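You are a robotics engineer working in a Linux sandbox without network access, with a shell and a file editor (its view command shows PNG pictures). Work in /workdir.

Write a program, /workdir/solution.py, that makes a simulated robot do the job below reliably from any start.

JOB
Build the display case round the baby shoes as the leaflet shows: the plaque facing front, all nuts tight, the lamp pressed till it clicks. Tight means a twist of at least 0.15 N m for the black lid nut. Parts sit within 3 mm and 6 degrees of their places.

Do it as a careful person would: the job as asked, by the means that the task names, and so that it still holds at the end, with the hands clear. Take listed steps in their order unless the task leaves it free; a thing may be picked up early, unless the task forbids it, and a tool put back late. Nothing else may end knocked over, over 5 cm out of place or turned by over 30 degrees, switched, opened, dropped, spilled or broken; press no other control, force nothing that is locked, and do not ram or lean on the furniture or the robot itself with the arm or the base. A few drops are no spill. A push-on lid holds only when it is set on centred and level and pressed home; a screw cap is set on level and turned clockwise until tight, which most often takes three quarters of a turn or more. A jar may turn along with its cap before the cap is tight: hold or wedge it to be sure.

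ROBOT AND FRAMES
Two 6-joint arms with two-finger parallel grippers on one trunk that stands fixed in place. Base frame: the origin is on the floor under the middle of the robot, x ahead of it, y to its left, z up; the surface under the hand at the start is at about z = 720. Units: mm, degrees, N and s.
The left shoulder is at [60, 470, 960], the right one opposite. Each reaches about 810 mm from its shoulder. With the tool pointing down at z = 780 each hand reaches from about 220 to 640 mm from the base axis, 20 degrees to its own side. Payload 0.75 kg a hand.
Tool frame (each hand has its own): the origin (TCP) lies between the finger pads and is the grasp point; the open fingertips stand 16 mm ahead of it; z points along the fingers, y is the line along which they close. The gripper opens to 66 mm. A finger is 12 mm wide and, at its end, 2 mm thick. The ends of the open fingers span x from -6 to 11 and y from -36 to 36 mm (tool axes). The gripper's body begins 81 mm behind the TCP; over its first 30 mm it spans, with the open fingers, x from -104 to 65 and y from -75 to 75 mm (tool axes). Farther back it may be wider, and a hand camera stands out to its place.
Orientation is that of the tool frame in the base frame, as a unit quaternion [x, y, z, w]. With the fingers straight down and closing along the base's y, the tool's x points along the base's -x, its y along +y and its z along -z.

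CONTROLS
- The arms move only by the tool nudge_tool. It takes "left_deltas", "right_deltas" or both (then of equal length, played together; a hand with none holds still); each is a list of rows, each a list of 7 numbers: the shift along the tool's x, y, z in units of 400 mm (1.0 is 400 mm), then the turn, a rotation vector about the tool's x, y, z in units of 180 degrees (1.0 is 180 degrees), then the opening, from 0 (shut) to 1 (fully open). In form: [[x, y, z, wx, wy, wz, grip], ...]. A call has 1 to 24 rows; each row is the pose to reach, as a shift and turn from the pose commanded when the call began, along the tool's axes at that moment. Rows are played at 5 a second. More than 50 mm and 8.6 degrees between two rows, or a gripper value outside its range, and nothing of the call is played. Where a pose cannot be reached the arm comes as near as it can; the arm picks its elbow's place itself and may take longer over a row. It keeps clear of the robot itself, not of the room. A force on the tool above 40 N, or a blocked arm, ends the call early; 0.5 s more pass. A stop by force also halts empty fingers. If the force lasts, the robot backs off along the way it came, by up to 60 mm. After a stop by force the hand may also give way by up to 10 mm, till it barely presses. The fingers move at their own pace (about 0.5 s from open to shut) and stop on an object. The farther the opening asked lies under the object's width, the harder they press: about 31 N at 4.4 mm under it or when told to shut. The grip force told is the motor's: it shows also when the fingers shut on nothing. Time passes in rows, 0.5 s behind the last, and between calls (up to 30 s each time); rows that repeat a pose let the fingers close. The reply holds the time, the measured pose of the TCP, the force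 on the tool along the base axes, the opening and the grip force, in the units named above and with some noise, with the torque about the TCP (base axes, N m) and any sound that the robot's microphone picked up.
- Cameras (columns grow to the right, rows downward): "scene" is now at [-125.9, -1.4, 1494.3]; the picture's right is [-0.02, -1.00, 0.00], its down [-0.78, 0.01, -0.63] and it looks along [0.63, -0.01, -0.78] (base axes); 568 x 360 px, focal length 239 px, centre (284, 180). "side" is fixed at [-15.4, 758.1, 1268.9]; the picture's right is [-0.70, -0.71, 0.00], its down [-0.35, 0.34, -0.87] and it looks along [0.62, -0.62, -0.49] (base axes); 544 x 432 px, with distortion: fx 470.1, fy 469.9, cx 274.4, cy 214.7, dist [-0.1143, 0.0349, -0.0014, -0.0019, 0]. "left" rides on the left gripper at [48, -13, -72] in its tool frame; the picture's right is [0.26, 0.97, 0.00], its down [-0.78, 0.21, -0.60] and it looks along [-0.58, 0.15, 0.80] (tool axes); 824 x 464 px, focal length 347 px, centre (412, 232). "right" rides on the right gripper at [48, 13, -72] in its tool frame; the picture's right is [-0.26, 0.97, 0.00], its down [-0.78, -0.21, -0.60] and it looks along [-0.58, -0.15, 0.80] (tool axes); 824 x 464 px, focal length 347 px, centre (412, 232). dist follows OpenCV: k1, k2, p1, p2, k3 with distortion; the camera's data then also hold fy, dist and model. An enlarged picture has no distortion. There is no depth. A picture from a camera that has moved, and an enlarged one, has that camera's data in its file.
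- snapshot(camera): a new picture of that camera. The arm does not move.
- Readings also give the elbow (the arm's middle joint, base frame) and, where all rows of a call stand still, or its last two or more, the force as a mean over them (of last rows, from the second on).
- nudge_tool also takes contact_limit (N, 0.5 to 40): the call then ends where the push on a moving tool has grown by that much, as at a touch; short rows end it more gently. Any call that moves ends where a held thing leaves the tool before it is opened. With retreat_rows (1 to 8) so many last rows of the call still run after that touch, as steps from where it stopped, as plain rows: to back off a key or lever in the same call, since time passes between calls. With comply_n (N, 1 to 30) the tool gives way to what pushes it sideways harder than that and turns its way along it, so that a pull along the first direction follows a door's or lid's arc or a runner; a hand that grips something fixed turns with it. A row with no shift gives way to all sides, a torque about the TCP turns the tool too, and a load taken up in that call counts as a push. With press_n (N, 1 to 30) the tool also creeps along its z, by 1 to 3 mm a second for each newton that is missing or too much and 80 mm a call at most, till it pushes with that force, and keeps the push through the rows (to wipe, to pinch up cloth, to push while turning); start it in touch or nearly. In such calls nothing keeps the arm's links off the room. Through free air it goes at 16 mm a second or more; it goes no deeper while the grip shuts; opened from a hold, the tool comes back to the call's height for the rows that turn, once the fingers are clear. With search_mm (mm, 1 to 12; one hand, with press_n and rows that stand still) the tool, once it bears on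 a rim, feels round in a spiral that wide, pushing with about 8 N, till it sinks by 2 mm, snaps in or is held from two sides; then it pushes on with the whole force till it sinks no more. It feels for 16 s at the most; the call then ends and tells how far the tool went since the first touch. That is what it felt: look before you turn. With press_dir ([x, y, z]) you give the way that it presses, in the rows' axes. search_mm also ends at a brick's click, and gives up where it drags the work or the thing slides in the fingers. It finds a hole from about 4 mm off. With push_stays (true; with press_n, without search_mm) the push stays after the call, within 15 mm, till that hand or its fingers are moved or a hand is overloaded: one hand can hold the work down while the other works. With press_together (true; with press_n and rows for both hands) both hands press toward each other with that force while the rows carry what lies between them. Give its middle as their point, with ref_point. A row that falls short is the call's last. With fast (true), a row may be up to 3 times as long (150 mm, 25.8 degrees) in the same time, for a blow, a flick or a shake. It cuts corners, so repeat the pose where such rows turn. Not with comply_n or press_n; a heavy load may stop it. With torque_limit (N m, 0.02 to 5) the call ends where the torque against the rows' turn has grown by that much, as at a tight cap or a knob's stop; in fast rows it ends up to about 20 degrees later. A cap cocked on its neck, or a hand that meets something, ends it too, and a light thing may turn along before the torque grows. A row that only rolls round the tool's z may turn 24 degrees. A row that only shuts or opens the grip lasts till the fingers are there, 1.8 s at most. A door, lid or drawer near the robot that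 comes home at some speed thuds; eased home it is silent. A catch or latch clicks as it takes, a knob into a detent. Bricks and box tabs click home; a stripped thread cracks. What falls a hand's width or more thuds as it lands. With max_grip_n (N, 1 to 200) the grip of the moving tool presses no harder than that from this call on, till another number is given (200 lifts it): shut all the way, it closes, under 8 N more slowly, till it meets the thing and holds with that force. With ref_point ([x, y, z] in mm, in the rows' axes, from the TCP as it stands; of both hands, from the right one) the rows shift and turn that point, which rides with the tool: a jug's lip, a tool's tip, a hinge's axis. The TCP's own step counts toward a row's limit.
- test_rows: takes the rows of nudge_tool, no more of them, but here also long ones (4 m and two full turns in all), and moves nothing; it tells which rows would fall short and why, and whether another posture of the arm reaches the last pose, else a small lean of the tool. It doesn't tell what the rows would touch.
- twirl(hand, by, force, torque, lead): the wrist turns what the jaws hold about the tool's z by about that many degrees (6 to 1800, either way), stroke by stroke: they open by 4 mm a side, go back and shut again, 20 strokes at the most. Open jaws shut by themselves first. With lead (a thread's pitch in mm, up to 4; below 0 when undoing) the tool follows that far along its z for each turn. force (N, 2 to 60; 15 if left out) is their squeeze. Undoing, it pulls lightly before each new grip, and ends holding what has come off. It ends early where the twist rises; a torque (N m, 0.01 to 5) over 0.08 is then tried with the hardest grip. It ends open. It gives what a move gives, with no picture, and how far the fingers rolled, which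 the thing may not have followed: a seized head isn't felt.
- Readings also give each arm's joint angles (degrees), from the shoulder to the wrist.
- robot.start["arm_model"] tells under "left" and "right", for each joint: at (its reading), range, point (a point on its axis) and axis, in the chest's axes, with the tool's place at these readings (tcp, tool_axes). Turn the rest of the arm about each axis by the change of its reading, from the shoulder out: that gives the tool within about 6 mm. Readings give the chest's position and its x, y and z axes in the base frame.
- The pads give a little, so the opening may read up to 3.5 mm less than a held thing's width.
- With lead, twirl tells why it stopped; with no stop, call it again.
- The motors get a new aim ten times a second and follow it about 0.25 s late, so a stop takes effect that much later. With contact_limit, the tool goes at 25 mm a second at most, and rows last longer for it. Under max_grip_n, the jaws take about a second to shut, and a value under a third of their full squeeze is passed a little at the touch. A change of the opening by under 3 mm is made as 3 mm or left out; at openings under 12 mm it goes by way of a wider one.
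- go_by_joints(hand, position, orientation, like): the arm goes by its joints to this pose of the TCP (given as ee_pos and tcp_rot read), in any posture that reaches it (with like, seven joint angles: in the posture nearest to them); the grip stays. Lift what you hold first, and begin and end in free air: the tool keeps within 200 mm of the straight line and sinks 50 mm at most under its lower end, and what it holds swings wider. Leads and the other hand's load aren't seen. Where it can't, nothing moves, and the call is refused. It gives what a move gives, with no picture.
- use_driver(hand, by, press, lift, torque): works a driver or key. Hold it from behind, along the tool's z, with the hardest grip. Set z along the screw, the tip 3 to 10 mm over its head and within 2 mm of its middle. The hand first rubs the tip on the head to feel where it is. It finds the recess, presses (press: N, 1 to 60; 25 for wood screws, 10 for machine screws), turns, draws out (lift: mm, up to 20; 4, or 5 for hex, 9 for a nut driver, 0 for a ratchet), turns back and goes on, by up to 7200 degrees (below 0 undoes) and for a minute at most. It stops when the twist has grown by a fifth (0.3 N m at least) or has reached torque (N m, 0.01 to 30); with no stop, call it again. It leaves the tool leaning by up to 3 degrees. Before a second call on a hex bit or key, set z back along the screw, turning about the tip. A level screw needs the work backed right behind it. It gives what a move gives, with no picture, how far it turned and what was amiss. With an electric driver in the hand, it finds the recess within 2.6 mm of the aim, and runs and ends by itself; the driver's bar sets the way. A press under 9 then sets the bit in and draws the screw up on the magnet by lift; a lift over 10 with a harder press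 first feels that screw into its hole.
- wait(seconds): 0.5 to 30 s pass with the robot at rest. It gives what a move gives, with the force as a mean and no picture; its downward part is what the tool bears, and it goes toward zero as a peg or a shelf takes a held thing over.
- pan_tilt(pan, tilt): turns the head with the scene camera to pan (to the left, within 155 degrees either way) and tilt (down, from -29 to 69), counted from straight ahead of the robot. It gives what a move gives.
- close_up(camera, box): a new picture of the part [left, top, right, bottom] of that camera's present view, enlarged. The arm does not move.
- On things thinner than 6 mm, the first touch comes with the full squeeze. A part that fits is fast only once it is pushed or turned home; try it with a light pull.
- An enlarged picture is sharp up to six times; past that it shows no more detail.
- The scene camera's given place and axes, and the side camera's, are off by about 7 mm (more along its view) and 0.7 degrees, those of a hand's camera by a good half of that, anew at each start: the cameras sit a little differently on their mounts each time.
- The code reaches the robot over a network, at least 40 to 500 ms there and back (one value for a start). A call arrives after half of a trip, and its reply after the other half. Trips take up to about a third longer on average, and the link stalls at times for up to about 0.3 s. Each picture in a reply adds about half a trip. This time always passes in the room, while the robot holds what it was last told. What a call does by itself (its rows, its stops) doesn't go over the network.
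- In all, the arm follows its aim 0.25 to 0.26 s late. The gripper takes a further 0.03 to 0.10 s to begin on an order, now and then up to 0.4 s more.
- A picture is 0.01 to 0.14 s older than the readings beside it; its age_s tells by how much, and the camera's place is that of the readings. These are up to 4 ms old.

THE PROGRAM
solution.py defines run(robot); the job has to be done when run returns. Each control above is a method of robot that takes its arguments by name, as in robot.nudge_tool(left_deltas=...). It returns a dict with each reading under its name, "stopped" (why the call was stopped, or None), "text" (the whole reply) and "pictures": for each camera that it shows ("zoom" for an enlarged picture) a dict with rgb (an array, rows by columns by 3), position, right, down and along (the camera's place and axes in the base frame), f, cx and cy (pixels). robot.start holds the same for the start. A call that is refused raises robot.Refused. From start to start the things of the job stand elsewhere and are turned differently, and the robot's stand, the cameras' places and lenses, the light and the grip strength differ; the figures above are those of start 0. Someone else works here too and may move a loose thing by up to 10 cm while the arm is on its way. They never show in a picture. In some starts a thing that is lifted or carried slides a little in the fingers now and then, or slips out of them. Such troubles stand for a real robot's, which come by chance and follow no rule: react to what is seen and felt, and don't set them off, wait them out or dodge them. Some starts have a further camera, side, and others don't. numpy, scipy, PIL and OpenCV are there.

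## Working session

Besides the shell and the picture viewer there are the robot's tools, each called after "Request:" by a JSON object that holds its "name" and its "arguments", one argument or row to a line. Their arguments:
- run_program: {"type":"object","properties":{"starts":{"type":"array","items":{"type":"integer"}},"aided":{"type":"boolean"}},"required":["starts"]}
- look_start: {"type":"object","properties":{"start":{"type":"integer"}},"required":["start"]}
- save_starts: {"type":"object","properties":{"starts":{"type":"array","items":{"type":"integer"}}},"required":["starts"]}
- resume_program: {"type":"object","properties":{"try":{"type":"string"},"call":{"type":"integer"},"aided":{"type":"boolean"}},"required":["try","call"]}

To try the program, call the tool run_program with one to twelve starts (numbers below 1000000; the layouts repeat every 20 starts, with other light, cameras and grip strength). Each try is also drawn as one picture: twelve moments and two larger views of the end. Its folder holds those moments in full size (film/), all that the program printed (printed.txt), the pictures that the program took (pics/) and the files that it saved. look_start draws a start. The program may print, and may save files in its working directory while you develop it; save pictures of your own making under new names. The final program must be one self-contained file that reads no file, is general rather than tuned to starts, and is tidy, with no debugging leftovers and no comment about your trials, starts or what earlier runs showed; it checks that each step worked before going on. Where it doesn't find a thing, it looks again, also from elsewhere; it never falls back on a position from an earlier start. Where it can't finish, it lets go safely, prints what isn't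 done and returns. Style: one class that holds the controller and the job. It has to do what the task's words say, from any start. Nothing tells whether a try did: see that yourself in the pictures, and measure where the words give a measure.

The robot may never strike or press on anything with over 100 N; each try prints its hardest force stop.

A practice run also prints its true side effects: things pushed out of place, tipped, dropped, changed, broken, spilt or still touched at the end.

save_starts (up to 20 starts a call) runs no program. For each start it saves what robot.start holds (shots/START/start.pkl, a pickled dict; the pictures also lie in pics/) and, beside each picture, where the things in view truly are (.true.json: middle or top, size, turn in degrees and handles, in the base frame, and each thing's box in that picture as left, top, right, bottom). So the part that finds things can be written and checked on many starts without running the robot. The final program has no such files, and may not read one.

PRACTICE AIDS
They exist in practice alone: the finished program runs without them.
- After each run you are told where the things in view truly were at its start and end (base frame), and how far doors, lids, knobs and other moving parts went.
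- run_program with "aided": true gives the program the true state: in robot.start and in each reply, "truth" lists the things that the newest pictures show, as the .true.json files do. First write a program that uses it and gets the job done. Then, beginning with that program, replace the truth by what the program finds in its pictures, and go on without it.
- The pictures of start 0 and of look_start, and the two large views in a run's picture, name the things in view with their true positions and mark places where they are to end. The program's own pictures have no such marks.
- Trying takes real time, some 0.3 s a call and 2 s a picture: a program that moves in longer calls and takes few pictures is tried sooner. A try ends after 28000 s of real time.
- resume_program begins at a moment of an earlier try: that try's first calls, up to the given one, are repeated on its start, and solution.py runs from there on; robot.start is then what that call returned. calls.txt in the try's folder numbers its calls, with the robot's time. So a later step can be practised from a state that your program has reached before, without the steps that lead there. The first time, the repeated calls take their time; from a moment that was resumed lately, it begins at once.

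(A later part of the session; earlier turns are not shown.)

```bash
cd /workdir && cat src/d_views.py src/e_parts.py
```

```text
# ---------------------------------------------------------------- pictures

def as_view(picture):
    left, _, right = np.linalg.svd(np.array([picture['right'], picture['down'], picture['along']], float).T)
    return Record(image=picture['rgb'], f=picture['f'], centre=np.array([picture['cx'], picture['cy']]) - 0.5,
                  pose=frame(picture['position'], left @ right))


def pixels_of(view, points):
    return project(view, apply(inverse(view.pose), points))


def mosaic(whole, tiles):
    """One finer picture, made from a camera's whole view and enlarged parts of it."""
    def lens(view):
        return np.array([[view.f, 0, view.centre[0]], [0, view.f, view.centre[1]], [0, 0, 1]]) @ view.pose[:3, :3].T

    zoom = tiles[0].f / whole.f
    fine = Record(f=tiles[0].f, centre=(whole.centre + 0.5) * zoom - 0.5, pose=whole.pose)
    size = tuple(int(side * zoom) for side in whole.image.shape[1::-1])
    coarse = cv2.warpPerspective(whole.image, lens(fine) @ np.linalg.inv(lens(whole)), size, flags=cv2.INTER_CUBIC)
    fine.image = coarse.copy()
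    for tile in tiles:
        warp = lens(fine) @ np.linalg.inv(lens(tile))
        part = cv2.warpPerspective(tile.image, warp, size, flags=cv2.INTER_CUBIC, borderMode=cv2.BORDER_REPLICATE)
        inside = cv2.warpPerspective(np.ones(tile.image.shape[:2], np.uint8), warp, size, flags=cv2.INTER_NEAREST) > 0
        fine.image[inside] = np.clip(part[inside] * (coarse[inside].mean(0) / part[inside].mean(0)), 0, 255)
    return fine


def edge_map(view, scale):
    """The view shrunk by this scale, with the direction of each pixel's colour slope in place of its colour."""
    small = cv2.resize(view.image, None, fx=scale, fy=scale, interpolation=cv2.INTER_AREA)
    small = cv2.GaussianBlur(np.log(small.astype(np.float32) + 20), (0, 0), 0.8)
    slopes = np.dstack([cv2.Sobel(small, cv2.CV_32F, *order, scale=1 / 8) for order in ((1, 0), (0, 1))])
    slopes /= np.sqrt(np.sum(slopes ** 2, 2, keepdims=True) + 0.04 ** 2)
    return Record(image=slopes, f=view.f * scale, centre=(view.centre + 0.5) * scale - 0.5, pose=view.pose)


def likely_poses(view, model, grain, area, height, yaws, count, taken=NOTHING):
    """Upright poses at which the model's edges meet the picture's, best first.

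    They lie within area (least and greatest x and y), but not where the solids taken stand.
    """
    low, high = np.array(area, float)
    distance = np.linalg.norm(np.r_[(low + high) / 2, height] - view.pose[:3, 3])
    slopes = edge_map(view, min(1.0, distance / view.f / grain * 1.5))
    to_camera, limit = inverse(view.pose), np.array(slopes.image.shape[1::-1]) - 1
    cells = np.ceil((high - low) / (distance / 3)).astype(int)
    size = (high - low) / cells
    offsets = np.array(np.meshgrid(*[np.arange(-side / 2, side / 2, grain) for side in size], [0.0])).reshape(3, -1).T
    moves = (offsets @ to_camera[:3, :3].T).astype(np.float32)
    extent = np.ptp(model[:, :3], axis=0).max() * slopes.f / distance
    random, found = np.random.default_rng(0), []
    for cell in np.ndindex(*cells):
        middle, free = low + size * (np.array(cell) + 0.5), np.ones(len(moves), bool)
        for corner, sides in zip(taken[:, 0, :2], taken[:, 1:3, :2] - taken[:, :1, :2]):
            shares = (middle + offsets[:, :2] - corner) @ np.linalg.pinv(sides)
            free &= np.any((shares < 0) | (shares > 1), 1)
        for yaw in yaws:
            pose = shift(*middle, height) @ spin(Z, yaw)
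            samples = visible_samples(slopes, model, to_camera @ pose, NOTHING, max(extent / 20, 1.5), whole=True)
            tones = np.where(samples.tones.any(1, keepdims=True), unit(samples.tones), BRIGHT)
            wanted = (samples.normals[:, :, None] * tones[:, None]).reshape(-1, 6).astype(np.float32)
            points = apply(to_camera @ pose, samples.points).astype(np.float32)
            chosen, order = np.flatnonzero(free), random.permutation(len(points))
            for some, keep in ((order[:14], len(moves) // 25 + 1), (order, 10 * count)):
                pixels = np.clip(np.rint(project(slopes, points[some] + moves[chosen, None])), 0, limit).astype(int)
                answer = np.einsum('ijk,jk->ij', slopes.image[pixels[..., 1], pixels[..., 0]], wanted[some])
                answer = np.where(samples.tones[some].any(1), answer, np.abs(answer) - 0.1)
                score = answer @ samples.weights[some] / max(samples.weights[some].sum(), 1e-6)
                best = np.argsort(-score)[:keep]
                chosen, score = chosen[best], score[best]
            found.append(np.c_[score, middle + offsets[chosen, :2], np.full(len(score), yaw)])
    found, poses = np.vstack(found), []
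    while len(poses) < count and len(found):
        _, x, y, yaw = found[found[:, 0].argmax()]
        poses.append(shift(x, y, height) @ spin(Z, yaw))
        found = found[np.hypot(found[:, 1] - x, found[:, 2] - y) > 4 * grain]
    return poses


# ---------------------------------------------------------------- the kit

TABLE, MAT_HEIGHT, BASE_HEIGHT, MAT_SIZE = 720.0, 10.0, 22.0, np.array([291.0, 829.5])
RODS = [(70, -105), (70, 105), (-70, -105), (-70, 105)]
ROD_TOP, POST_TOP, LID_THICKNESS, RING_TOP = 92.0, 76.5, 5.0, 17.0
ROOF = POST_TOP + LID_THICKNESS
MIRROR = np.array([1, -1, 1])


def kind(name, model, solids, period, grain=2.5, stand=None, **more):
    """A kind of thing. Its frame lies in the middle of its foot, and it looks the same after a turn by period.

    It is searched for by its mark and known by its portrait, which includes the stand that it is delivered in;
    raised is its foot's height over the mat there, and faint the least contrast of its edges.
    holds are the points where the pads may take it, turns the directions of the hand round it, width what they then span.
    feet are the points that have to find an opening, within play.
    """
    portrait, solids = model if stand is None else np.vstack([model, stand]), np.vstack(solids)
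    usual = dict(portrait=portrait, mark=portrait, stand_solids=NOTHING, raised=0.0, faint=4.0, good=0.45, clear=False, pane=False,
                 tumbles=False, turns=(0, 180), steepest=55, grasps=None, feet=[(0, 0, 0)], play=0.7)
    return Record(name=name, model=model, solids=solids, period=period, grain=grain, height=solids[..., 2].max(initial=0),
                  **{**usual, **more})


def base_kind():
    """The base's frame lies in the middle of its top. Its hollows are kept by their middles, since parts come to cover them."""
    side = np.array([[0, -45.0], [17.1, -33.6], [24.1, -16.2], [27.05, 10.9], [20.1, 75.6], [15.6, 86.2], [0, 96.7]])
    sole = np.vstack([side, side[-2:0:-1] * [-1, 1]])
    hollows = {(x, 26): rim(sole + [x, 0], 0, DARK) for x in (32, -32)}
    hollows[28, -71], hollows[-36, -71] = rim(rectangle(25.6, 25.6, 28, -71), 0), rim(rectangle(5.2, 41.2, -36, -71), 0, BRIGHT)
    body = [prism(rectangle(170, 240), -BASE_HEIGHT, 0, REDDISH)[:8]]
    for x, y in RODS:
        hollows[x, y] = np.vstack([rim(rectangle(21.2, 21.2, x, y), 0), prism(circle(2.7, x, y), 5, 76)[48:]])
        body.append(prism(circle(3, x, y), 79, 90)[48:])
    solids = [block((170, 240, BASE_HEIGHT), low=-BASE_HEIGHT)] + [block((3.5, 3.5, ROD_TOP), x, y) for x, y in RODS]
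    return kind('base', np.vstack(body + list(hollows.values())), solids, 360, 6.0, raised=BASE_HEIGHT, body=body, hollows=hollows)


def shoe_kind():
    skin = np.array([[-64, 0, 10], [-62, 11, 12], [-51, 18.5, 13], [-23, 19.3, 9], [25.7, 23.8, 11], [41, 22.1, 12],
                     [53.5, 17.2, 13], [62.3, 8.8, 16], [65.1, 0, 16.5], [-63.1, 0, 45.5], [-59.7, 8.2, 45.2], [-50, 15, 39.4],
                     [-24.7, 15.8, 37.4], [-8.5, 14.3, 40.7], [39, 18.5, 23.6], [54.3, 10.8, 23.6]])
    collar = np.array([[-14.8, 0, 44.6], [-11.9, 10.1, 43.3], [-23.1, 12.8, 37.8], [-36.1, 13.2, 35.4], [-49.1, 11.2, 40.5],
                       [-56.9, 6, 44.4], [-59.5, 0, 45]])
    badge = np.array([[-15.5, 19.1, 12.9], [9, 21.6, 13.6], [14.3, 20.7, 25.6], [16.8, 15.1, 33.1], [-7, 14.7, 41.2],
                      [-14.1, 19.7, 20.5], [-15.5, 19.1, 12.9]])
    outward = unit([0, 1, 0.3])
    model = [rounded(np.vstack([skin, skin[skin[:, 1] > 0] * MIRROR]), BRIGHT),
             border(np.vstack([collar, (collar * MIRROR)[-2::-1]]), Z, DARK),
             border(badge[::-1], outward, DARK), border(badge * MIRROR, outward * MIRROR, DARK)]
    solids = [block((128, 45, 23)), wedge((-64, 40, -21, 21, 23), (-63, -5, -14, 14, 45))]
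    return kind('shoe', np.vstack(model), solids, 360, 4.0, holds=[(x, 0, 14) for x in (0, -15, 15, -30, 30, -42, 42)], width=43.0, good=0.35,
                feet=[(60, 0, 0), (-60, 0, 0)], play=1.5)


def post_kind():
    quarter = np.array([(10, 2.75), (10, 10), (2.75, 10), (2.75, 5.8), (-2.75, 5.8)])
    outline = np.vstack([quarter @ np.linalg.matrix_power([[0, 1], [-1, 0]], k) for k in range(4)])
    model = [prism(outline, 0, 81, weight=2.5)[:20], rim(circle(3.6, sides=12), 81, BRIGHT, 2.5), prism(rectangle(20, 20), 0, 81)[4:]]
    for out in (X, Y, -X, -Y):
        for across in (2.75, -2.75):
            ends = 10 * out + across * np.cross(Z, out) + np.outer([0, 81], Z)
            model.append(border(ends[::int(np.sign(across))], out, DARK))
    return kind('post', np.vstack(model), [block((20, 20, 81))], 90, 2.0, holds=[(0, 0, 55), (0, 0, 70)],
                turns=range(0, 360, 45), width=20.0)


def pane_kind(name, length, tone=None):
    """A clear pane is searched for by its rack, the other one by its tone."""
    blocks, outline = [(x, y) for y in (-6, 6) for x in (-45, 45)], rectangle(length, 4)
    if tone is None:
        rack = np.vstack([prism(rectangle(13, 8, x, y), 0, 17, YELLOWISH)[:4] for x, y in blocks])
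        looks = dict(grain=3.0, stand=rack, mark=rack, faint=2.0, good=0.3, clear=True)
    else:
        looks = dict(grain=5.0, **dict.fromkeys(('mark', 'portrait'), prism(outline, 0, 75, tone, crease=ANY)))
    holds = [(x, 0, z) for z in (57, 66) for x in (0, -15, 15, -30, 30, -45, 45, -60, 60) if abs(x) < length / 2 - 15]
    return kind(name, prism(outline, 0, 75, ANY, tone is None, crease=ANY), [block((length, 4, 75))], 180, pane=True,
                stand_solids=np.vstack([block((13, 8, 17), x, y) for x, y in blocks]), holds=holds, width=4.0, **looks)


def lid_kind():
    ring = [prism(circle(23.9, sides=32), LID_THICKNESS, RING_TOP, BRIGHT, weight=2.0)[:32],
            rim(circle(19.4, sides=32), RING_TOP, BRIGHT, 2.0)]
    plate = [prism(rectangle(170, 240), 0, LID_THICKNESS, ANY, True, crease=ANY)[:8]]
    holes = [patch(circle(4.2, x, y, 12), z, ANY) for x, y in RODS for z in (0, LID_THICKNESS)]
    return kind('lid', np.vstack(ring + plate + holes), [block((170, 240, LID_THICKNESS)), block((40, 40, RING_TOP))], 180, 2.0,
                faint=2.0, clear=True, good=0.3, raised=12.0, stand_solids=block((130, 150, 12), low=-12), mark=np.vstack(ring),
                holds=[(0, 0, 12.5)], turns=range(0, 360, 15), width=47.8, steepest=35, feet=[(x, y, 0) for x, y in RODS], play=1.1)


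BASE, SHOE, POST, LID = base_kind(), shoe_kind(), post_kind(), lid_kind()
MAT = kind('mat', patch(rectangle(*MAT_SIZE), 0, -YELLOWISH), [block((*MAT_SIZE, MAT_HEIGHT), low=-MAT_HEIGHT)], 180, good=0.3)
SHORT_PANE, LONG_PANE, PANEL = pane_kind('short pane', 127), pane_kind('long pane', 197), pane_kind('green panel', 197, GREENISH)
PLAQUE = kind('plaque', prism(rectangle(40, 4), 0, 32, YELLOWISH), [block((40, 4, 32))], 360, 2.0,
              stand=prism(rectangle(54, 24), 0, 8, YELLOWISH)[:8], stand_solids=block((54, 24, 8)),
              holds=[(x, 0, 21) for x in (0, -10, 10)], width=4.0)
CUBE = kind('cube', prism(rectangle(24, 24), 0, 24, REDDISH), [block((24, 24, 24))], 90, holds=[(0, 0, 17)],
            turns=range(0, 360, 90), width=24.0, tumbles=True)
NUT = kind('nut', np.vstack([prism(circle(10.6), 0, 11, DARK), rim(circle(3.2, sides=12), 11, BRIGHT)]), [block((19, 19, 11))], 0,
           holds=[(0, 0, 7.5)], turns=range(0, 360, 15), width=21.2, tumbles=True)
LAMP = kind('lamp', np.vstack([prism(circle(19.1), 0, 21, BRIGHT), patch(circle(6, sides=12), 23.3, DARK, 2.0)]),
            [block((34, 34, 23.3))], 0, 3.0, holds=[(0, 0, 17)], turns=range(0, 360, 15), width=38.2, tumbles=True)
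KIT = [(SHOE, 2), (PANEL, 1), (LID, 1), (POST, 4), (LONG_PANE, 1), (SHORT_PANE, 2), (PLAQUE, 1), (LAMP, 1), (NUT, 4), (CUBE, 1)]
TABLE_TOP, TRUNK = block((2000, 3000, 30), 1190, low=TABLE - 30), block((356, 1200, 340), low=500)
LEAFLET = wedge((205, 400, -240, 400, -30), (330, 400, -240, 400, 240))


def place(sort, x, y, z, yaw, *mouths, rest=0.0):
    """Where a part belongs in the base's frame; at the heights mouths over that seat it has to find an opening.

    It lies higher by rest until it is screwed or pressed home.
    """
    seats = np.array([shift(x, y, z) @ spin(Z, yaw + turn) for turn in range(0, 360, sort.period or 15)])
    return Record(kind=sort, seats=seats, mouths=mouths, depth=max(mouths, default=0), rest=rest, guides=[], thing=None, done=False)


def leaflet_steps():
    """The places to be filled, step by step; a place's guides are those whose parts form its opening."""
    posts = [place(POST, x, y, -4.5, 0, ROD_TOP + 4.5, 4.5) for x, y in RODS]
    panes = [place(sort, x, y, 0, yaw, POST_TOP) for sort, x, y, yaw in
             ((PANEL, 70, 0, 90), (SHORT_PANE, 0, 105, 0), (SHORT_PANE, 0, -105, 0), (LONG_PANE, -70, 0, 90))]
    for pane in panes:
        pane.guides = sorted(posts, key=lambda post: np.linalg.norm(post.seats[0, :2, 3] - pane.seats[0, :2, 3]))[:2]
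    lid, nuts = place(LID, 0, 0, POST_TOP, 0, ROD_TOP - POST_TOP), [place(NUT, x, y, ROOF, 0, ROD_TOP - ROOF, rest=4) for x, y in RODS]
    lamp = place(LAMP, 0, 0, ROOF, 0, RING_TOP - LID_THICKNESS, rest=3)
    lamp.guides = [lid]
    return [[place(SHOE, x, 26, -4, -90, 4) for x in (32, -32)],
            [place(PLAQUE, -36, -71, -8, -90, 8), place(CUBE, 28, -71, -8, 0, 8)],
            posts, panes, [lid], nuts, [lamp]]


def grasp_at(hold, turn, tilt):
    """The tool's pose with the pads on this point; a tilted hand holds a little higher, to keep its tips off the floor."""
    rise = 5.3 * np.cos(tilt * DEG) + 6.5 * np.sin(abs(tilt) * DEG) - 5.3
    return frame(np.asarray(hold) + rise * Z) @ spin(Z, turn) @ spin(Y, -tilt) @ DOWN @ frame(-PAD)


def grasps_of(sort):
    """The tool poses, in the thing's frame, at which the hand may take it, and what speaks against each."""
    if sort.grasps is None:
        choices = list(itertools.product(np.array(sort.holds, float), sort.turns, range(-sort.steepest, sort.steepest + 1, 5)))
        costs = [(tilt / 28) ** 2 + max(tilt, 0) / 40 + np.sum((hold - sort.holds[0]) ** 2) / 700
                 + 2.0 * (sort is POST and turn % 90 > 0 or sort.pane and hold[2] > 60) for hold, turn, tilt in choices]
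        sort.grasps = np.array([grasp_at(*choice) for choice in choices]), np.array(costs)
    return sort.grasps


def least_gap(sort):
    """The least opening that the fingers read with such a thing between them."""
    return max(sort.width * 0.75 - 3.5, 0.8)
```

```bash
cd /workdir && cat src/f_filter.py
```

```text
# ---------------------------------------------------------------- the robot at work

class DisplayCase:
    """The controller and the job."""

    def __init__(self, robot):
        self.robot = robot
        self.nodes, self.doubt = [], np.zeros((0, 0))
        self.things, self.lost, self.stands, self.mirages = [], [], [], []
        self.base = self.mat = self.head = self.area = None
        self.clicks = 0
        self.arms = [self.new_arm('left', 1), self.new_arm('right', -1)]
        self.steps = leaflet_steps()

    def new_arm(self, name, side):
        arm = Record(name=name, side=side, shoulder=np.array([60.0, 470.0 * side, 960.0]), seats=[], joints=None, held=None,
                     command=None, in_step=False, opening=OPEN, trim=np.zeros((2, 6)), parked=False, watched=[], shunned=[])
        for link, errors in zip([frame(arm.shoulder)] + LINKS[1:], SEAT_ERRORS):
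            arm.seats.append(self.admit(node(arm.seats[-1] if arm.seats else None, link), errors))
        arm.tool = self.admit(node(arm.seats[-1], shift()), POSTURE_ERROR)
        arm.grip = self.admit(node(arm.tool, frame(PAD)), np.zeros(6))
        self.take_readings(arm, self.robot.start)
        view = as_view(self.robot.start['pictures'][name])
        mount = inverse(forward(arm.shoulder, arm.joints)) @ view.pose
        arm.camera = self.admit(node(arm.tool, mount, name=name, lens=view), [3, 3, 4, 0.4, 0.4, 0.4])
        return arm

    # ------------------------------------------------------------ the filter

    def admit(self, item, errors):
        """Takes a node into the filter, or starts it anew, with these standard errors."""
        if item.slot is None:
            item.slot = slice(len(self.doubt), len(self.doubt) + 6)
            self.nodes.append(item)
            self.doubt = np.pad(self.doubt, (0, 6))
        self.doubt[item.slot] = self.doubt[:, item.slot] = 0
        self.loosen(item, errors)
        return item

    def loosen(self, item, errors):
        self.doubt[item.slot, item.slot] += np.diag(np.square(errors))

    def slopes(self, camera, thing):
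        """How the thing's pose, as the camera sees it, follows the errors of all nodes."""
        slopes, to_thing = np.zeros((6, len(self.doubt))), inverse(where(thing))
        for sign, end in ((1, thing), (-1, camera)):
            for item, pose in chain(end):
                if item.slot is not None:
                    slopes[:, item.slot] += sign * carried_over(to_thing @ pose)
        return slopes

    def sight(self, view, thing, model=None):
        """Fits a thing to a picture, starting from what the filter expects."""
        sort, to_camera = thing.kind, inverse(where(view.camera))
        model = sort.model if model is None else model
        start, slopes = to_camera @ where(thing), self.slopes(view.camera, thing)
        roughness, ray = 0.35 / np.ptp(model[:, :3], axis=0).max(), inverse(start)[:3, 3]
        prior = slopes @ self.doubt @ slopes.T + np.diag([0.15] * 3 + [roughness / DEG] * 3) ** 2
        prior[:3, :3] += np.outer(ray, ray) * roughness ** 2
        if sort.pane and thing.parent is not None and abs(unit(ray)[1]) < 0.3:
            prior += np.diag([2.0, 0, 2.0, 0, 2.0, 0]) ** 2
        solids = np.vstack([self.obstacles(thing, opaque=True)]
                           + [self.arm_solids(arm, arm.camera is not view.camera) for arm in self.arms if thing.parent is not arm.tool])
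        fit = fit_edges(view, model, start, prior, apply(to_camera, solids), sort.faint)
        fit.slopes, fit.prior, fit.good = slopes, prior, fit.match > sort.good and fit.support > 8
        return fit

    def gain(self, fit):
        return self.doubt @ fit.slopes.T @ np.linalg.inv(fit.prior)

    def believe(self, fit):
        gain = self.gain(fit)
        change = gain @ fit.step
        self.doubt += np.diag((0.03 * change) ** 2) - gain @ (fit.prior - fit.doubt) @ gain.T
        self.doubt = (self.doubt + self.doubt.T) / 2
        for item in self.nodes:
            item.pose = nudged(item.pose, change[item.slot])

    def observe(self, view, thing, loose=None, errors=None, model=None):
        """Corrects the filter by a thing in a picture; tells whether it was there.

        The node loose may have shifted by about errors, which is believed only where it fits the picture clearly better.
        """
        fit = self.sight(view, thing, model)
        if loose is not None and fit.match < 0.8:
            before = self.doubt.copy()
            self.loosen(loose, errors)
            other = self.sight(view, thing, model)
            if other.good and other.match > fit.match + 0.12 and other.support > fit.support + 2:
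                fit = other
            else:
                self.doubt = before
        if fit.good:
            self.believe(fit)
        return fit.good

    # ------------------------------------------------------------ what stands in the room

    def obstacles(self, without=None, opaque=False):
        """The solids of all things but one; with opaque only those that can hide something."""
        solids = [NOTHING]
        for thing in self.things:
            if thing is not without and not (opaque and (thing.kind.clear or thing is self.mat)):
                solids.append(apply(where(thing), thing.kind.solids))
        if not opaque:
            solids += self.stands + [TABLE_TOP, TRUNK, apply(where(self.base), LEAFLET)]
        return np.vstack(solids)

    def arm_solids(self, arm, whole):
        solids = apply(where(arm.tool), hand_solids(arm.gap, -arm.side))
        forearm = apply(where(arm.seats[2]), block((70, 70, FOREARM + 60), low=-30))
        return np.vstack([solids, forearm]) if whole else solids[:4]

    def snapshot(self, camera, box=None):
        reply = self.robot.snapshot(camera=camera.name) if box is None else self.robot.close_up(camera=camera.name, box=box)
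        view = as_view(reply['pictures'][camera.name if box is None else 'zoom'])
        view.camera = camera
        return view

    def close_up(self, camera, *things):
        """A camera's enlarged picture of these things."""
        corners = np.vstack([apply(where(thing), thing.kind.solids) for thing in things]).reshape(-1, 3)
        pixels = project(camera.lens, apply(inverse(where(camera)), corners))
        size = np.array(camera.lens.image.shape[1::-1], float)
        tile = size * np.clip(np.max((np.ptp(pixels, axis=0) + 8) / size), 1 / 6, 1)
        corner = np.clip((pixels.min(0) + pixels.max(0) - tile) / 2, 0, size - tile)
        return self.snapshot(camera, np.r_[corner, corner + tile].tolist())

    def turn_head(self, pan):
        self.robot.pan_tilt(pan=pan, tilt=52)
        head = node(None, shift(), name='scene')
        head.lens = self.snapshot(head)
        head.pose = head.lens.pose
        self.head = self.admit(head, [7, 7, 10, 0.7, 0.7, 0.7])

    def overview(self):
        """A fine picture of the whole table from the head, with the arms out of the way."""
        for arm in self.arms:
            self.park(arm)
        whole = self.snapshot(self.head)
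        size = np.array(whole.image.shape[1::-1], float)
        tile = size * whole.f / 1000
        corners = np.clip(pixels_of(whole, [[215, 640, TABLE], [215, -640, TABLE], [720, 0, TABLE + 90]]), 1, size - 1)
        low, high = corners.min(0), corners.max(0)
        starts = [np.linspace(low[k], high[k] - tile[k], int(np.ceil((high[k] - low[k]) / tile[k]))) for k in (0, 1)]
        view = mosaic(whole, [self.snapshot(self.head, np.r_[corner, corner + tile].tolist()) for corner in itertools.product(*starts)])
        view.camera = self.head
        return view

    def placed(self, sort=None):
        return [spot for step in self.steps for spot in step if spot.thing is not None and (sort is None or spot.kind is sort)]

    def see_case(self, view):
        """Corrects the filter by the base and its posts; the head, which sees all of it, tells whether it has been pushed."""
        filled = {tuple(spot.seats[0, :2, 3]) for spot in self.placed()}
        model = np.vstack(BASE.body + [rows for middle, rows in BASE.hollows.items() if middle not in filled])
        if view.camera is self.head:
            return self.observe(view, self.base, self.base, [4, 4, 0, 0, 0, 2], model)
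        return any([self.observe(view, self.base, model=model)] + [self.observe(view, spot.thing) for spot in self.placed(POST)])

    def check(self, view, things):
        """Corrects the filter by a picture; tells for each thing whether it was there."""
        self.see_case(view)
        holders = {id(arm.held): arm for arm in self.arms}
        return np.array([self.observe(view, thing, holders[id(thing)].grip, [3, 0.3, 3, 1, 6, 1]) if id(thing) in holders
                         else self.observe(view, thing, thing if thing.parent is None else None, [4, 4, 1, 2, 2, 6])
                         for thing in things], bool)

    def look(self, arm, *things):
        return self.check(self.snapshot(arm.camera), things)

    def study(self, arm, *things):
        """Looks at things on or over the base with the watching hand, the head and the working hand."""
        seen = [self.check(self.close_up(other.camera, *other.watched), things) for other in self.arms if other.watched]
        return np.any(seen + [self.check(self.close_up(self.head, self.base, *things), things), self.look(arm, *things)], 0)

    # ------------------------------------------------------------ finding things

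    def standing(self):
        solids = [apply(where(thing), thing.kind.solids) for thing in self.things if thing is not self.mat]
        return np.vstack(solids + [apply(where(self.base), LEAFLET)])

    def has_room(self, thing):
        """Whether a thing could stand there beside those that are known."""
        return clearance(apply(where(thing), thing.kind.solids), self.standing()) > -1

    def stances(self, sort, pose, eye):
        """How a thing may truly stand that looks from the eye as if it stood upright on the mat at this pose."""
        half = sort.height / 2
        middle, mat = pose[:3, 3] + half * Z, where(self.mat)

        def at_height(height, turn):
            return frame(eye + (middle - eye) * (height - eye[2]) / (middle[2] - eye[2]), turn[:3, :3]) @ shift(z=-half)

        spot = apply(inverse(mat), middle)[:2]
        margins = MAT_SIZE / 2 - np.abs(spot)
        levels = [level for level, possible in ((MAT_HEIGHT, margins.min() > -8), (0, margins.min() < -4)) if possible]
        poses = [at_height(TABLE + level + sort.raised + half, pose @ spin(Z, turn))
                 for level in levels for turn in (range(0, 180, 12) if sort is LID else [0])]
        stances = [(pose, [5, 5, 0.4, 0.3, 0.3, 4]) for pose in poses]
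        if sort.tumbles and -sort.width - 6 < margins.min() < 10:
            rim_axis = np.cross(Z, mat[:3, margins.argmin()]) * np.sign(spot[margins.argmin()])
            for lean, upright in itertools.product((20, 38), (pose, mat)):
                height = TABLE + sort.width / 2 * np.sin(lean * DEG) + half * np.cos(lean * DEG)
                stances.append((at_height(height, spin(rim_axis, lean) @ upright), [4, 4, 2, 7, 7, 7]))
        return stances

    def candidates(self, view, sort, area, count):
        """Lists of poses, each with its errors, at which things of a kind may stand; the likelier lists come first."""
        period = {'lid': 0, 'plaque': 180}.get(sort.name, sort.period)
        stride = min(15.0, 2.4 * sort.grain / np.ptp(sort.mark[:, :2], axis=0).max() / DEG)
        base = where(self.base)
        square, every = (np.arange(0, max(period, 1), step) + yaw_of(base) for step in (90, stride))
        for yaws in [every] if len(every) < 8 else [square, every]:
            poses = likely_poses(view, sort.mark, sort.grain, area, TABLE + MAT_HEIGHT + sort.raised, yaws, count, self.standing())
            yield [stance for pose in poses for stance in self.stances(sort, pose, view.pose[:3, 3])]
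        top = np.array([np.maximum(area[0], base[:2, 3] - [80, 115]), np.minimum(area[1], base[:2, 3] + [80, 115])])
        if sort.tumbles and np.all(top[1] - top[0] > 20):
            poses = likely_poses(view, sort.mark, sort.grain, top, base[2, 3] + ROOF * len(self.placed(LID)), every, count)
            yield [(pose, [5, 5, 1, 0.3, 0.3, 4]) for pose in poses]

    def find(self, view, sort, area):
        """Looks in a picture for the lost things of a kind."""
        missing = [thing for thing in self.lost if thing.kind is sort]
        mirages = [point for name, point in self.mirages if name == sort.name and view.camera is self.head]
        view.pose = where(view.camera)

        def fitted(pose, errors):
            missing[0].pose = pose
            if self.has_room(missing[0]) and all(np.linalg.norm(pose[:3, 3] - point) > 6 for point in mirages):
                fit = self.sight(view, self.admit(missing[0], errors), sort.portrait)
                return fit if fit.match > 0.58 and fit.support > 12 else None
            return None

        for stances in self.candidates(view, sort, area, 2 * len(missing) + (4 if sort.width > 30 else 10)):
            fits = [(fit.match, nudged(pose, self.gain(fit)[missing[0].slot] @ fit.step), errors)
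                    for pose, errors in stances if (fit := fitted(pose, errors))]
            for _, pose, errors in sorted(fits, key=lambda entry: -entry[0]):
                facing_away = sort is PLAQUE and (inverse(pose) @ where(self.head))[1, 3] > 0
                if fit := fitted(pose @ spin(Z, 180 * facing_away), errors):
                    self.believe(fit)
                    thing = missing.pop(0)
                    self.lost = [other for other in self.lost if other is not thing]
                    self.things.append(thing)
                    self.stands.append(apply(where(thing), sort.stand_solids))
                    self.note('found', sort.name, self.on_base(thing)[:3, 3], view.camera.name, fit.match, fit.support)
                    if not missing:
                        return

    def find_lost(self, view, area):
        for sort, _ in KIT:
            if any(thing.kind is sort for thing in self.lost):
                self.find(view, sort, area)

    def lose(self, thing):
        """Strikes a thing from the known ones, so that it is searched for."""
        thing.parent, thing.pose = None, where(thing)
        thing.last, thing.sought = thing.pose[:2, 3], False
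        self.things = [other for other in self.things if other is not thing]
        self.lost.append(thing)

    def search(self):
        """Looks for the lost things with the head, and then with the hands, outwards from where they were last."""
        view = self.overview()
        self.see_case(view)
        self.find_lost(view, self.area)
        low, high = self.area
        points = [np.array([x, y]) for x in np.linspace(low[0] + 70, high[0] - 70, 3) for y in np.linspace(low[1] + 70, high[1] - 70, 7)]
        while self.lost and points:
            points.sort(key=lambda point: min(np.linalg.norm(point - thing.last) for thing in self.lost))
            point = points.pop(0)
            sights = np.c_[point + rectangle(120, 120), np.full(4, TABLE + 20)]
            stand = self.vantage(self.arms, sights, [Z])
            if stand is not None:
                self.make_way(stand.arm)
                stand.arm.opening = OPEN
                self.travel(stand.arm, stand.pose)
                view = self.snapshot(stand.arm.camera)
                self.see_case(view)
                self.find_lost(view, [np.maximum(point - 100, low), np.minimum(point + 100, high)])
        for thing in self.lost:
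            thing.sought = True

    def find_base(self, view):
        self.base, fits = node(None, shift(), kind=BASE), []
        view.pose = where(view.camera)
        for pose in likely_poses(view, BASE.model, BASE.grain, [(250, -350), (700, 350)], TABLE + MAT_HEIGHT + BASE_HEIGHT,
                                 np.arange(0, 360, 6), 3):
            self.base.pose = pose
            fits.append((self.sight(view, self.admit(self.base, [8, 8, 0.1, 0.03, 0.03, 4])), pose))
        fit, self.base.pose = max(fits, key=lambda entry: entry[0].match)
        if fit.good:
            self.believe(fit)
            self.things.append(self.base)
        else:
            self.base = None
        return fit.good

    def survey(self):
        """Finds the base, the mat and the parts that the head can see."""
        for pan in (0, 10, -10):
            self.turn_head(pan)
            view = self.overview()
            if self.find_base(view):
                break
        else:
            raise RuntimeError('the base is not in sight')
        self.mat = self.admit(node(None, where(self.base) @ shift(33.5, 0, -BASE_HEIGHT), kind=MAT), [6, 6, 0.1, 0.03, 0.03, 1])
        self.observe(view, self.mat)
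        self.things.append(self.mat)
        corners = apply(where(self.mat), MAT.solids[0])[:, :2]
        self.area = np.array([np.maximum(corners.min(0) - [45, 110], [195, -680]), corners.max(0) + [40, 110]])
        for sort, count in KIT:
            for _ in range(count):
                self.lose(node(None, shift(self.area[0, 0]), kind=sort))
        self.find_lost(view, self.area)
```

```bash
cd /workdir && cat src/g_motion.py src/h_plan.py
```

```text
    # ------------------------------------------------------------ moving an arm

    def take_readings(self, arm, reply):
        read = frame(reply[arm.name + '_ee_pos'], Rotation.from_quat(reply[arm.name + '_tcp_rot']).as_matrix())
        joints = backward(arm.shoulder, read)
        if arm.joints is not None:
            kept = np.exp(-np.linalg.norm(joints - arm.joints) / 40)
            arm.tool.pose = nudged(shift(), kept * step_between(shift(), arm.tool.pose))
            self.doubt[arm.tool.slot] *= kept
            self.doubt[:, arm.tool.slot] *= kept
            self.loosen(arm.tool, POSTURE_ERROR * np.sqrt(1 - kept ** 2))
        arm.joints, arm.gap, arm.reply = joints, reply[arm.name + '_finger_gap'], reply
        for seat, axis, angle in zip(arm.seats, JOINT_AXES, joints):
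            seat.turn = spin(axis, angle)

    def joints_for(self, arm, pose):
        """The joint readings at which the tool truly has this pose."""
        joints = backward(arm.shoulder, pose)
        for _ in range(3):
            true = np.eye(4)
            for seat, axis, angle in zip(arm.seats, JOINT_AXES, joints):
                true = true @ seat.pose @ spin(axis, angle)
            joints = backward(arm.shoulder, forward(arm.shoulder, joints) @ inverse(true @ arm.seats[6].pose @ arm.tool.pose) @ pose)
        return joints

    def aim_for(self, arm, joints, sense, push=0.0):
        """The pose to command so that the joints, coming in this sense, rest at these angles and the tool pushes down (N)."""
        trim = (arm.trim[0] * (1 - sense) + arm.trim[1] * (1 + sense)) / 2
        aim = joints - sag(joints) + sense * FRICTION_BAND - trim
        if push:
            tip = apply(where(arm.tool), PAD)
            levers = [np.cross(pose[:3, :3] @ axis, tip - pose[:3, 3])[2] for (_, pose), axis in zip(chain(arm.tool), JOINT_AXES)]
            aim -= push * np.array(levers) / 1000 / STIFFNESS
        return forward(arm.shoulder, aim)

    def send(self, arm, aims, **options):
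        """Plays commanded poses as rows."""
        rows = [(step_between(arm.command, aim) / [400, 400, 400, 180, 180, 180]).tolist() + [arm.opening / OPEN] for aim in aims]
        reply = self.robot.nudge_tool(**{arm.name + '_deltas': rows}, **options)
        self.take_readings(arm, reply)
        arm.command, arm.parked = aims[-1], False
        self.clicks += any(line.startswith('heard') and ('snap' in line or 'click' in line) for line in reply['text'].splitlines())
        if reply['stopped']:
            arm.command, arm.in_step = self.aim_for(arm, arm.joints, np.zeros(6)), False
        if arm.held is not None and arm.gap < least_gap(arm.held.kind):
            thing, arm.held = arm.held, None
            self.lose(thing)
            raise RuntimeError(f'the {thing.kind.name} slipped out of the fingers')
        return reply

    def follow(self, arm, poses, learn=True, **options):
        """Takes the tool through true poses, one for each row; in free air it learns from how far it ends off the last."""
        aims, joints = [arm.command], arm.joints
        for pose in poses:
            joints, before = self.joints_for(arm, pose), joints
            sense = np.clip((joints - before) / 0.04, -1, 1)
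            last, step = aims[-1], step_between(aims[-1], self.aim_for(arm, joints, sense))
            pieces = int(max(np.linalg.norm(step[:3]) / 49, np.linalg.norm(step[3:]) / 8.4)) + 1
            aims += [nudged(last, step * (k + 1) / pieces) for k in range(pieces)]
        for first in range(1, len(aims), STROKE_ROWS + 1):
            reply = self.send(arm, aims[first:first + STROKE_ROWS + 1], **options)
            if reply['stopped']:
                return reply
        if learn and arm.in_step:
            arm.trim += 0.6 * np.clip(arm.joints - joints, -1.5, 1.5) * np.array([3 - sense, 3 + sense]) / 4
        return reply

    def line(self, start, end, pace):
        """Poses along a straight line, slower towards its end."""
        step = step_between(start, end)
        count = int(max(np.linalg.norm(step[:3]) / pace, np.linalg.norm(step[3:]) / 7)) + 2
        shares = np.minimum(np.arange(1, count + 1) / (count - 0.7), 1)
        return [nudged(start, step * share) for share in shares]

    def move(self, arm, *goals, pace=30.0, **options):
        poses = [where(arm.tool)]
        for goal in goals:
            poses += self.line(poses[-1], goal, pace)
        return self.follow(arm, poses[1:], **options)

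    def miss(self, arm, goal):
        return step_between(goal, where(arm.tool))

    def jump(self, arm, pose):
        """Goes by the joints, after which the commanded pose is known again."""
        aim = self.aim_for(arm, self.joints_for(arm, pose), np.zeros(6))
        self.take_readings(arm, self.robot.go_by_joints(hand=arm.name, position=aim[:3, 3].tolist(),
                                                        orientation=Rotation.from_matrix(aim[:3, :3]).as_quat().tolist()))
        arm.command, arm.in_step = aim, True

    def set_opening(self, arm, opening, **options):
        arm.opening = float(np.clip(opening, 0, OPEN))
        return self.send(arm, [arm.command] * 2, **options)

    def load_solids(self, arm):
        """The gripper and what it holds, in the tool's frame."""
        load = NOTHING if arm.held is None else apply(arm.grip.pose @ arm.held.pose, arm.held.kind.solids)
        return np.vstack([hand_solids(max(arm.gap, arm.opening), -arm.side), load])

    def within_reach(self, arm, pose):
        """The pose, drawn towards the shoulder as far as it has to be."""
        wrist = wrist_of(pose) - where(arm.seats[0])[:3, 3]
        share = np.sqrt(max(REACH ** 2 - wrist[2] ** 2, 0)) / np.linalg.norm(wrist[:2])
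        return shift(*(wrist[:2] * min(share - 1, 0))) @ pose

    def swing(self, arm, start, end):
        """Poses along a straight line, on which the tool turns the way that its joints allow."""
        first, last = backward(arm.shoulder, start), backward(arm.shoulder, end)
        turn = last - first
        angle = max(np.linalg.norm(step_between(start, end)[3:]), abs(turn[5] - turn[0]))
        count = int(max(np.linalg.norm(end[:3, 3] - start[:3, 3]) / 36, angle / 7.5)) + 1
        return [self.within_reach(arm, frame(start[:3, 3] + (end[:3, 3] - start[:3, 3]) * share,
                                             forward(arm.shoulder, first + turn * share)[:3, :3]))
                for share in np.arange(1, count + 1) / count]

    def leaned(self, arm, poses):
        """Tool poses, leaned about the pads towards the shoulder as far as it takes to reach them, but by 10 degrees at most."""
        shoulder, pads = where(arm.seats[0])[:3, 3], poses[..., :3, 3] + poses[..., :3, :3] @ PAD
        out, up = wrist_of(poses) - shoulder, wrist_of(poses) - pads
        angles = np.clip((np.linalg.norm(out, axis=-1, keepdims=True) - REACH + 2) / 180, 0, 10 * DEG)
        turns, leaned = Rotation.from_rotvec(unit(np.cross(out, up)) * angles).as_matrix(), poses.copy()
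        leaned[..., :3, :3] = turns @ poses[..., :3, :3]
        leaned[..., :3, 3] = pads - leaned[..., :3, :3] @ PAD
        return leaned

    def travel(self, arm, goal):
        """Goes to a pose in free air, over the things on the table where they are in the way."""
        solids, obstacles = self.load_solids(arm), self.obstacles(arm.held)
        start, goal = where(arm.tool), self.within_reach(arm, goal)
        room = min(18, *(clearance(apply(pose, solids), obstacles, 25) - 1 for pose in (start, goal)))
        for rise in range(0, 220, 20):
            level = min(start[2, 3], goal[2, 3]) + rise
            ends = [self.within_reach(arm, shift(z=max(level - pose[2, 3], 0)) @ pose) for pose in (start, goal)]
            across = self.swing(arm, *ends)
            if all(clearance(apply(pose, solids), obstacles, 25) > max(room, 2) for pose in across):
                break
        poses = self.line(start, ends[0], 30) if ends[0][2, 3] > start[2, 3] + 1 else []
        if not arm.in_step:
            if poses:
                self.follow(arm, poses)
            self.jump(arm, ends[0])
            poses = []
        arm.trim *= 0.7
        reply = self.follow(arm, poses + across + self.line(ends[1], goal, 30))
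        if reply['stopped']:
            raise RuntimeError(f'the {arm.name} arm was stopped on its way: {reply["stopped"]}')
        if arm.held is not None:
            self.loosen(arm.grip, [0.4, 0, 0.4, 0, 1, 0])

    def park(self, arm):
        pose = shift(300, 520 * arm.side, 1020) @ DOWN
        if self.base is None:
            self.jump(arm, pose)
        elif not arm.parked:
            self.travel(arm, pose)
        arm.parked, arm.watched = True, []

    def other(self, arm):
        return self.arms[arm is self.arms[0]]

    def make_way(self, arm):
        """Parks the other arm, so that this one can work."""
        arm.watched = []
        self.park(self.other(arm))

    # ------------------------------------------------------------ choosing hand and grasp

    def strain(self, arm, poses):
        """What speaks against these tool poses: infinite out of the arm's range, more near its end or an earlier failure."""
        shoulder = where(arm.seats[0])[:3, 3]
        flat = poses.reshape(-1, 4, 4)
        joints, stretch = backward(shoulder, flat), np.linalg.norm(wrist_of(flat) - shoulder, axis=1)
        spare = np.minimum(joints - JOINT_RANGES[:, 0], JOINT_RANGES[:, 1] - joints).min(1)
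        cost = np.clip((stretch - REACH + 30) / 30, 0, None) ** 2 * 0.6 + np.clip(1 - spare / 12, 0, None) + np.abs(joints[:, 5]) / 600
        for failed in arm.shunned:
            cost += 2.5 * ((np.linalg.norm(flat[:, :3, 3] - failed[:3, 3], axis=1) < 25)
                           & (np.sum(flat[:, :3, :3] * failed[:3, :3], (1, 2)) > 1 + 2 * np.cos(25 * DEG)))
        return np.where((stretch < REACH) & (spare > 0), cost, np.inf).reshape(poses.shape[:-2])

    def crowding(self, arm, poses, opening, obstacles, own=NOTHING):
        """What speaks against the gripper at these poses; own is a thing that only the fingers may come near."""
        hand, fingers, body = hand_solids(opening, -arm.side), np.inf, np.inf
        for pose in poses:
            solids = apply(pose, hand)
            fingers = min(fingers, clearance(solids[:4], obstacles))
            body = min(body, clearance(solids[4:], np.vstack([obstacles, own])))
            if fingers < 0.8 or body < 4:
                return np.inf
        return max(0, 1 - fingers / 7) * 1.5 + (1 - body / 15)

    def taking(self, arm, thing):
        """The hand's ways to take a thing where it stands: the strain of each grasp, and a function for its crowding."""
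        sort, obstacles, at = thing.kind, self.obstacles(thing), where(thing)
        grasps, costs = grasps_of(sort)
        picks, own = self.leaned(arm, at @ grasps) if sort.pane else at @ grasps, apply(at, sort.solids)
        leans = np.linalg.norm(picks[:, :3, 2] - (at @ grasps)[:, :3, 2], axis=1) / DEG

        @functools.cache
        def crowding(index):
            poses = [picks[index], picks[index] @ shift(z=-35)]
            return min((self.crowding(arm, poses, opening, obstacles, own) + cost, opening)
                       for opening, cost in ((min(sort.width + 20, OPEN), 0), (sort.width + 11, 0.7)))

        return costs / 2 + leans + np.maximum(self.strain(arm, picks), self.strain(arm, shift(z=25) @ picks)), crowding

    def setting(self, arm, thing, spot):
        """The same for setting it down at a place, for each grasp and seat."""
        grasps, costs = grasps_of(thing.kind)
        sets, obstacles = (where(self.base) @ spot.seats) @ grasps[:, None], self.obstacles(thing)

        def crowding(index, seat):
            return self.crowding(arm, [sets[index, seat], sets[index, seat] @ shift(z=-30)], thing.kind.width + 6, obstacles)

        return costs[:, None] / 2 + np.maximum(self.strain(arm, sets), self.strain(arm, shift(z=spot.depth + 12) @ sets)), crowding

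    def direct_plan(self, arm, thing, spot, limit):
        """The best way for one hand to bring a thing to a place, if it costs less than limit."""
        (take, at_take), (put, at_put), best = self.taking(arm, thing), self.setting(arm, thing, spot), None
        total = take[:, None] + put
        for index, seat in zip(*np.unravel_index(np.argsort(total, axis=None)[:600], total.shape)):
            if total[index, seat] >= limit:
                break
            cost = total[index, seat] + at_take(index)[0]
            cost += at_put(index, seat) if cost < limit else 0
            if cost < limit:
                limit, best = cost, Record(cost=cost, thing=thing, arm=arm, grasp=grasps_of(thing.kind)[0][index],
                                           opening=at_take(index)[1], spot=spot, seat=spot.seats[seat], passing=None)
        return best

    def passing_plan(self, giver, taker, thing, spot, limit):
        """The best way to take a thing with one hand and pass it to the other."""
        (take, at_take), (put, at_put) = self.taking(giver, thing), self.setting(taker, thing, spot)
        grasps, width = grasps_of(thing.kind)[0], thing.kind.width
        if min(take) + put.min() + 2 >= limit:
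            return None
        take = np.array([cost + at_take(index)[0] if cost < limit else np.inf for index, cost in enumerate(take)])
        for index, seat in np.argwhere(put < limit):
            put[index, seat] += at_put(index, seat)
        bodies = grasps[:, :3, 3] - 110 * grasps[:, :3, 2]
        total = np.where(np.linalg.norm(bodies[:, None] - bodies, axis=2) > 125, take[:, None] + put.min(1) + 2, np.inf)
        middle = frame(-np.mean(thing.kind.holds, 0))
        meetings = np.array([shift(x, y, 905) @ spin(Z, yaw) @ spin(Y, pitch) @ middle for x in (330, 380) for y in (-70, 0, 70)
                             for yaw in (-110, -90, -70, 70, 90, 110) for pitch in (-20, 0, 20)])
        for first, second in zip(*np.unravel_index(np.argsort(total, axis=None)[:6000], total.shape)):
            if total[first, second] >= limit:
                break
            giving, taking = ([apply(grasps[index] @ shift(z=-back), hand_solids(min(width + 20, OPEN), -arm.side)) for back in (0, 40)]
                              for index, arm in ((first, giver), (second, taker)))
            if clearance(giving[0], np.vstack(taking)) > 12 and clearance(giving[1], taking[0]) > 12:
                strain = sum(self.strain(arm, meetings @ grasps[index] @ shift(z=-back))
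                             for index, arm in ((first, giver), (second, taker)) for back in (0, 60))
                strain += np.abs(meetings[:, 2, 0])
                if np.isfinite(strain.min()):
                    passing = Record(arm=taker, grasp=grasps[second], meeting=meetings[strain.argmin()])
                    return Record(cost=total[first, second], thing=thing, arm=giver, grasp=grasps[first], opening=at_take(first)[1],
                                  spot=spot, seat=spot.seats[put[second].argmin()], passing=passing)
        return None

    def free_spots(self, thing):
        """Level places with room for a thing and the fingers: on the mat, and on the lid once that is on."""
        length, width, _ = np.ptp(thing.kind.solids, axis=(0, 1))
        room, obstacles = block((length + 48, width + 48, 10), low=3), self.obstacles(thing)
        poses = [where(self.mat) @ shift(x, y) @ spin(Z, -90) for x in range(-120, 121, 24) for y in range(-384, 385, 24)]
        poses += [where(self.base) @ shift(x, y, ROOF) for x in (-22, 22) for y in (-62, 62) if self.placed(LID)]
        return [pose for pose in poses if clearance(apply(pose, room), obstacles) > 0]

    def resting_place(self, sort, pose, *mouths):
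        pose = inverse(where(self.base)) @ pose
        return place(sort, *pose[:3, 3], yaw_of(pose), *mouths)

    def relay_plan(self, giver, taker, thing, spot, limit):
        """The best way to set a thing down where the other hand can fetch it."""
        if self.taking(giver, thing)[0].min() + self.setting(taker, thing, spot)[0].min() + 2.5 >= limit:
            return None
        poses = sorted(self.free_spots(thing), key=lambda pose: max(np.linalg.norm(pose[:3, 3] - arm.shoulder) for arm in self.arms))
        home, best = thing.pose, None
        for pose, yaw in itertools.product(poses[:3] + poses[4:9:2], range(0, thing.kind.period or 1, 30)):
            thing.pose = pose @ spin(Z, yaw)
            onward = self.direct_plan(taker, thing, spot, limit - 2.5)
            thing.pose = home
            if onward is not None:
                first = self.direct_plan(giver, thing, self.resting_place(thing.kind, pose @ spin(Z, yaw)), limit - 2.5 - onward.cost)
                if first is not None:
                    first.cost += 2.5 + onward.cost
                    limit, best = first.cost, first
        return best

    def plan(self, things, spot):
        """The best way to get one of these things to a place, or None."""
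        best = None
        for planner, hands in ((self.direct_plan, 1), (self.relay_plan if spot.kind.tumbles else self.passing_plan, 2)):
            for thing, arms in itertools.product(things, itertools.permutations(self.arms, hands)):
                best = planner(*arms, thing, spot, 25.0 if best is None else best.cost) or best
        return best

    def turning_plan(self, spot):
        """The hand, and its grasps round a nut from first to last, for a long clockwise stroke with little tilt."""
        at, obstacles, best = where(self.base) @ spot.seats[0], self.obstacles(spot.thing), None
        for tilt, arm in itertools.product(sorted(range(-50, 51, 5), key=abs), self.arms):
            if best is not None and best.worth > 7.5 * STROKE_ROWS - 1.5 * abs(tilt):
                break
            grasps = np.array([grasp_at((0, 0, 8.5), turn, tilt) for turn in np.arange(0, -360, -7.5)])
            poses = at @ grasps
            costs = np.maximum(self.strain(arm, poses), self.strain(arm, shift(z=20) @ poses))
            for index in np.flatnonzero(np.isfinite(costs)):
                costs[index] += self.crowding(arm, [poses[index]], NUT.width + 12, obstacles)
            rolls = backward(arm.shoulder, poses)[:, 5]
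            for first in np.flatnonzero(np.isfinite(costs)):
                run = (first + np.arange(STROKE_ROWS + 1)) % len(poses)
                run = run[np.cumprod(np.isfinite(costs[run]) & (np.abs(np.diff(rolls[run], prepend=rolls[first])) < 30)) > 0]
                worth = 7.5 * (len(run) - 1) - 1.5 * abs(tilt) - 10 * costs[run].mean()
                if len(run) > 3 and (best is None or worth > best.worth):
                    best = Record(worth=worth, arm=arm, grasps=grasps[run])
        return best

    def vantage(self, arms, points, sides, worker=None):
        """The hand and pose from which these points are best seen, as nearly as may be from one of these sides, or None.

        It keeps away from the arm worker and from the room under it.
        """
        obstacles, best, limit = self.obstacles(), None, 12.0
        busy = NOTHING if worker is None else self.arm_solids(worker, True)
        screens = np.vstack([self.obstacles(worker and worker.held, opaque=True), busy])
        busy = np.vstack([busy - depth * Z for depth in (0, 55, 110)])
        options = np.array(list(itertools.product(range(0, 360, 15), range(-15, 61, 15), (230, 290, 350))))
        for arm in arms:
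            lens, ray = arm.camera.pose[:3, 3], arm.camera.pose[:3, :3] @ unit([0, -0.3, 1])
            poses = np.array([frame(points.mean(0)) @ spin(Z, yaw) @ spin(Y, -tilt) @ DOWN @ frame(-lens - distance * ray)
                              for yaw, tilt, distance in options])
            costs = self.strain(arm, poses) + options[:, 2] / 200 + 6 * (1 + np.min(poses[:, :3, :3] @ ray @ unit(sides).T, 1))
            if worker is not None:
                costs[(wrist_of(poses)[:, 1] - wrist_of(where(worker.tool))[1]) * arm.side < 80] = np.inf
            for index in np.argsort(costs):
                if costs[index] >= limit:
                    break
                hand, eye = apply(poses[index], hand_solids(OPEN, -arm.side)), apply(poses[index], lens)
                cost = costs[index] + 4 * hidden(points - eye, screens - eye).mean()
                if cost < limit and clearance(hand, obstacles, 30) >= 30 and clearance(hand, busy, 45) >= 45:
                    limit, best = cost, Record(arm=arm, pose=poses[index])
        return best
```

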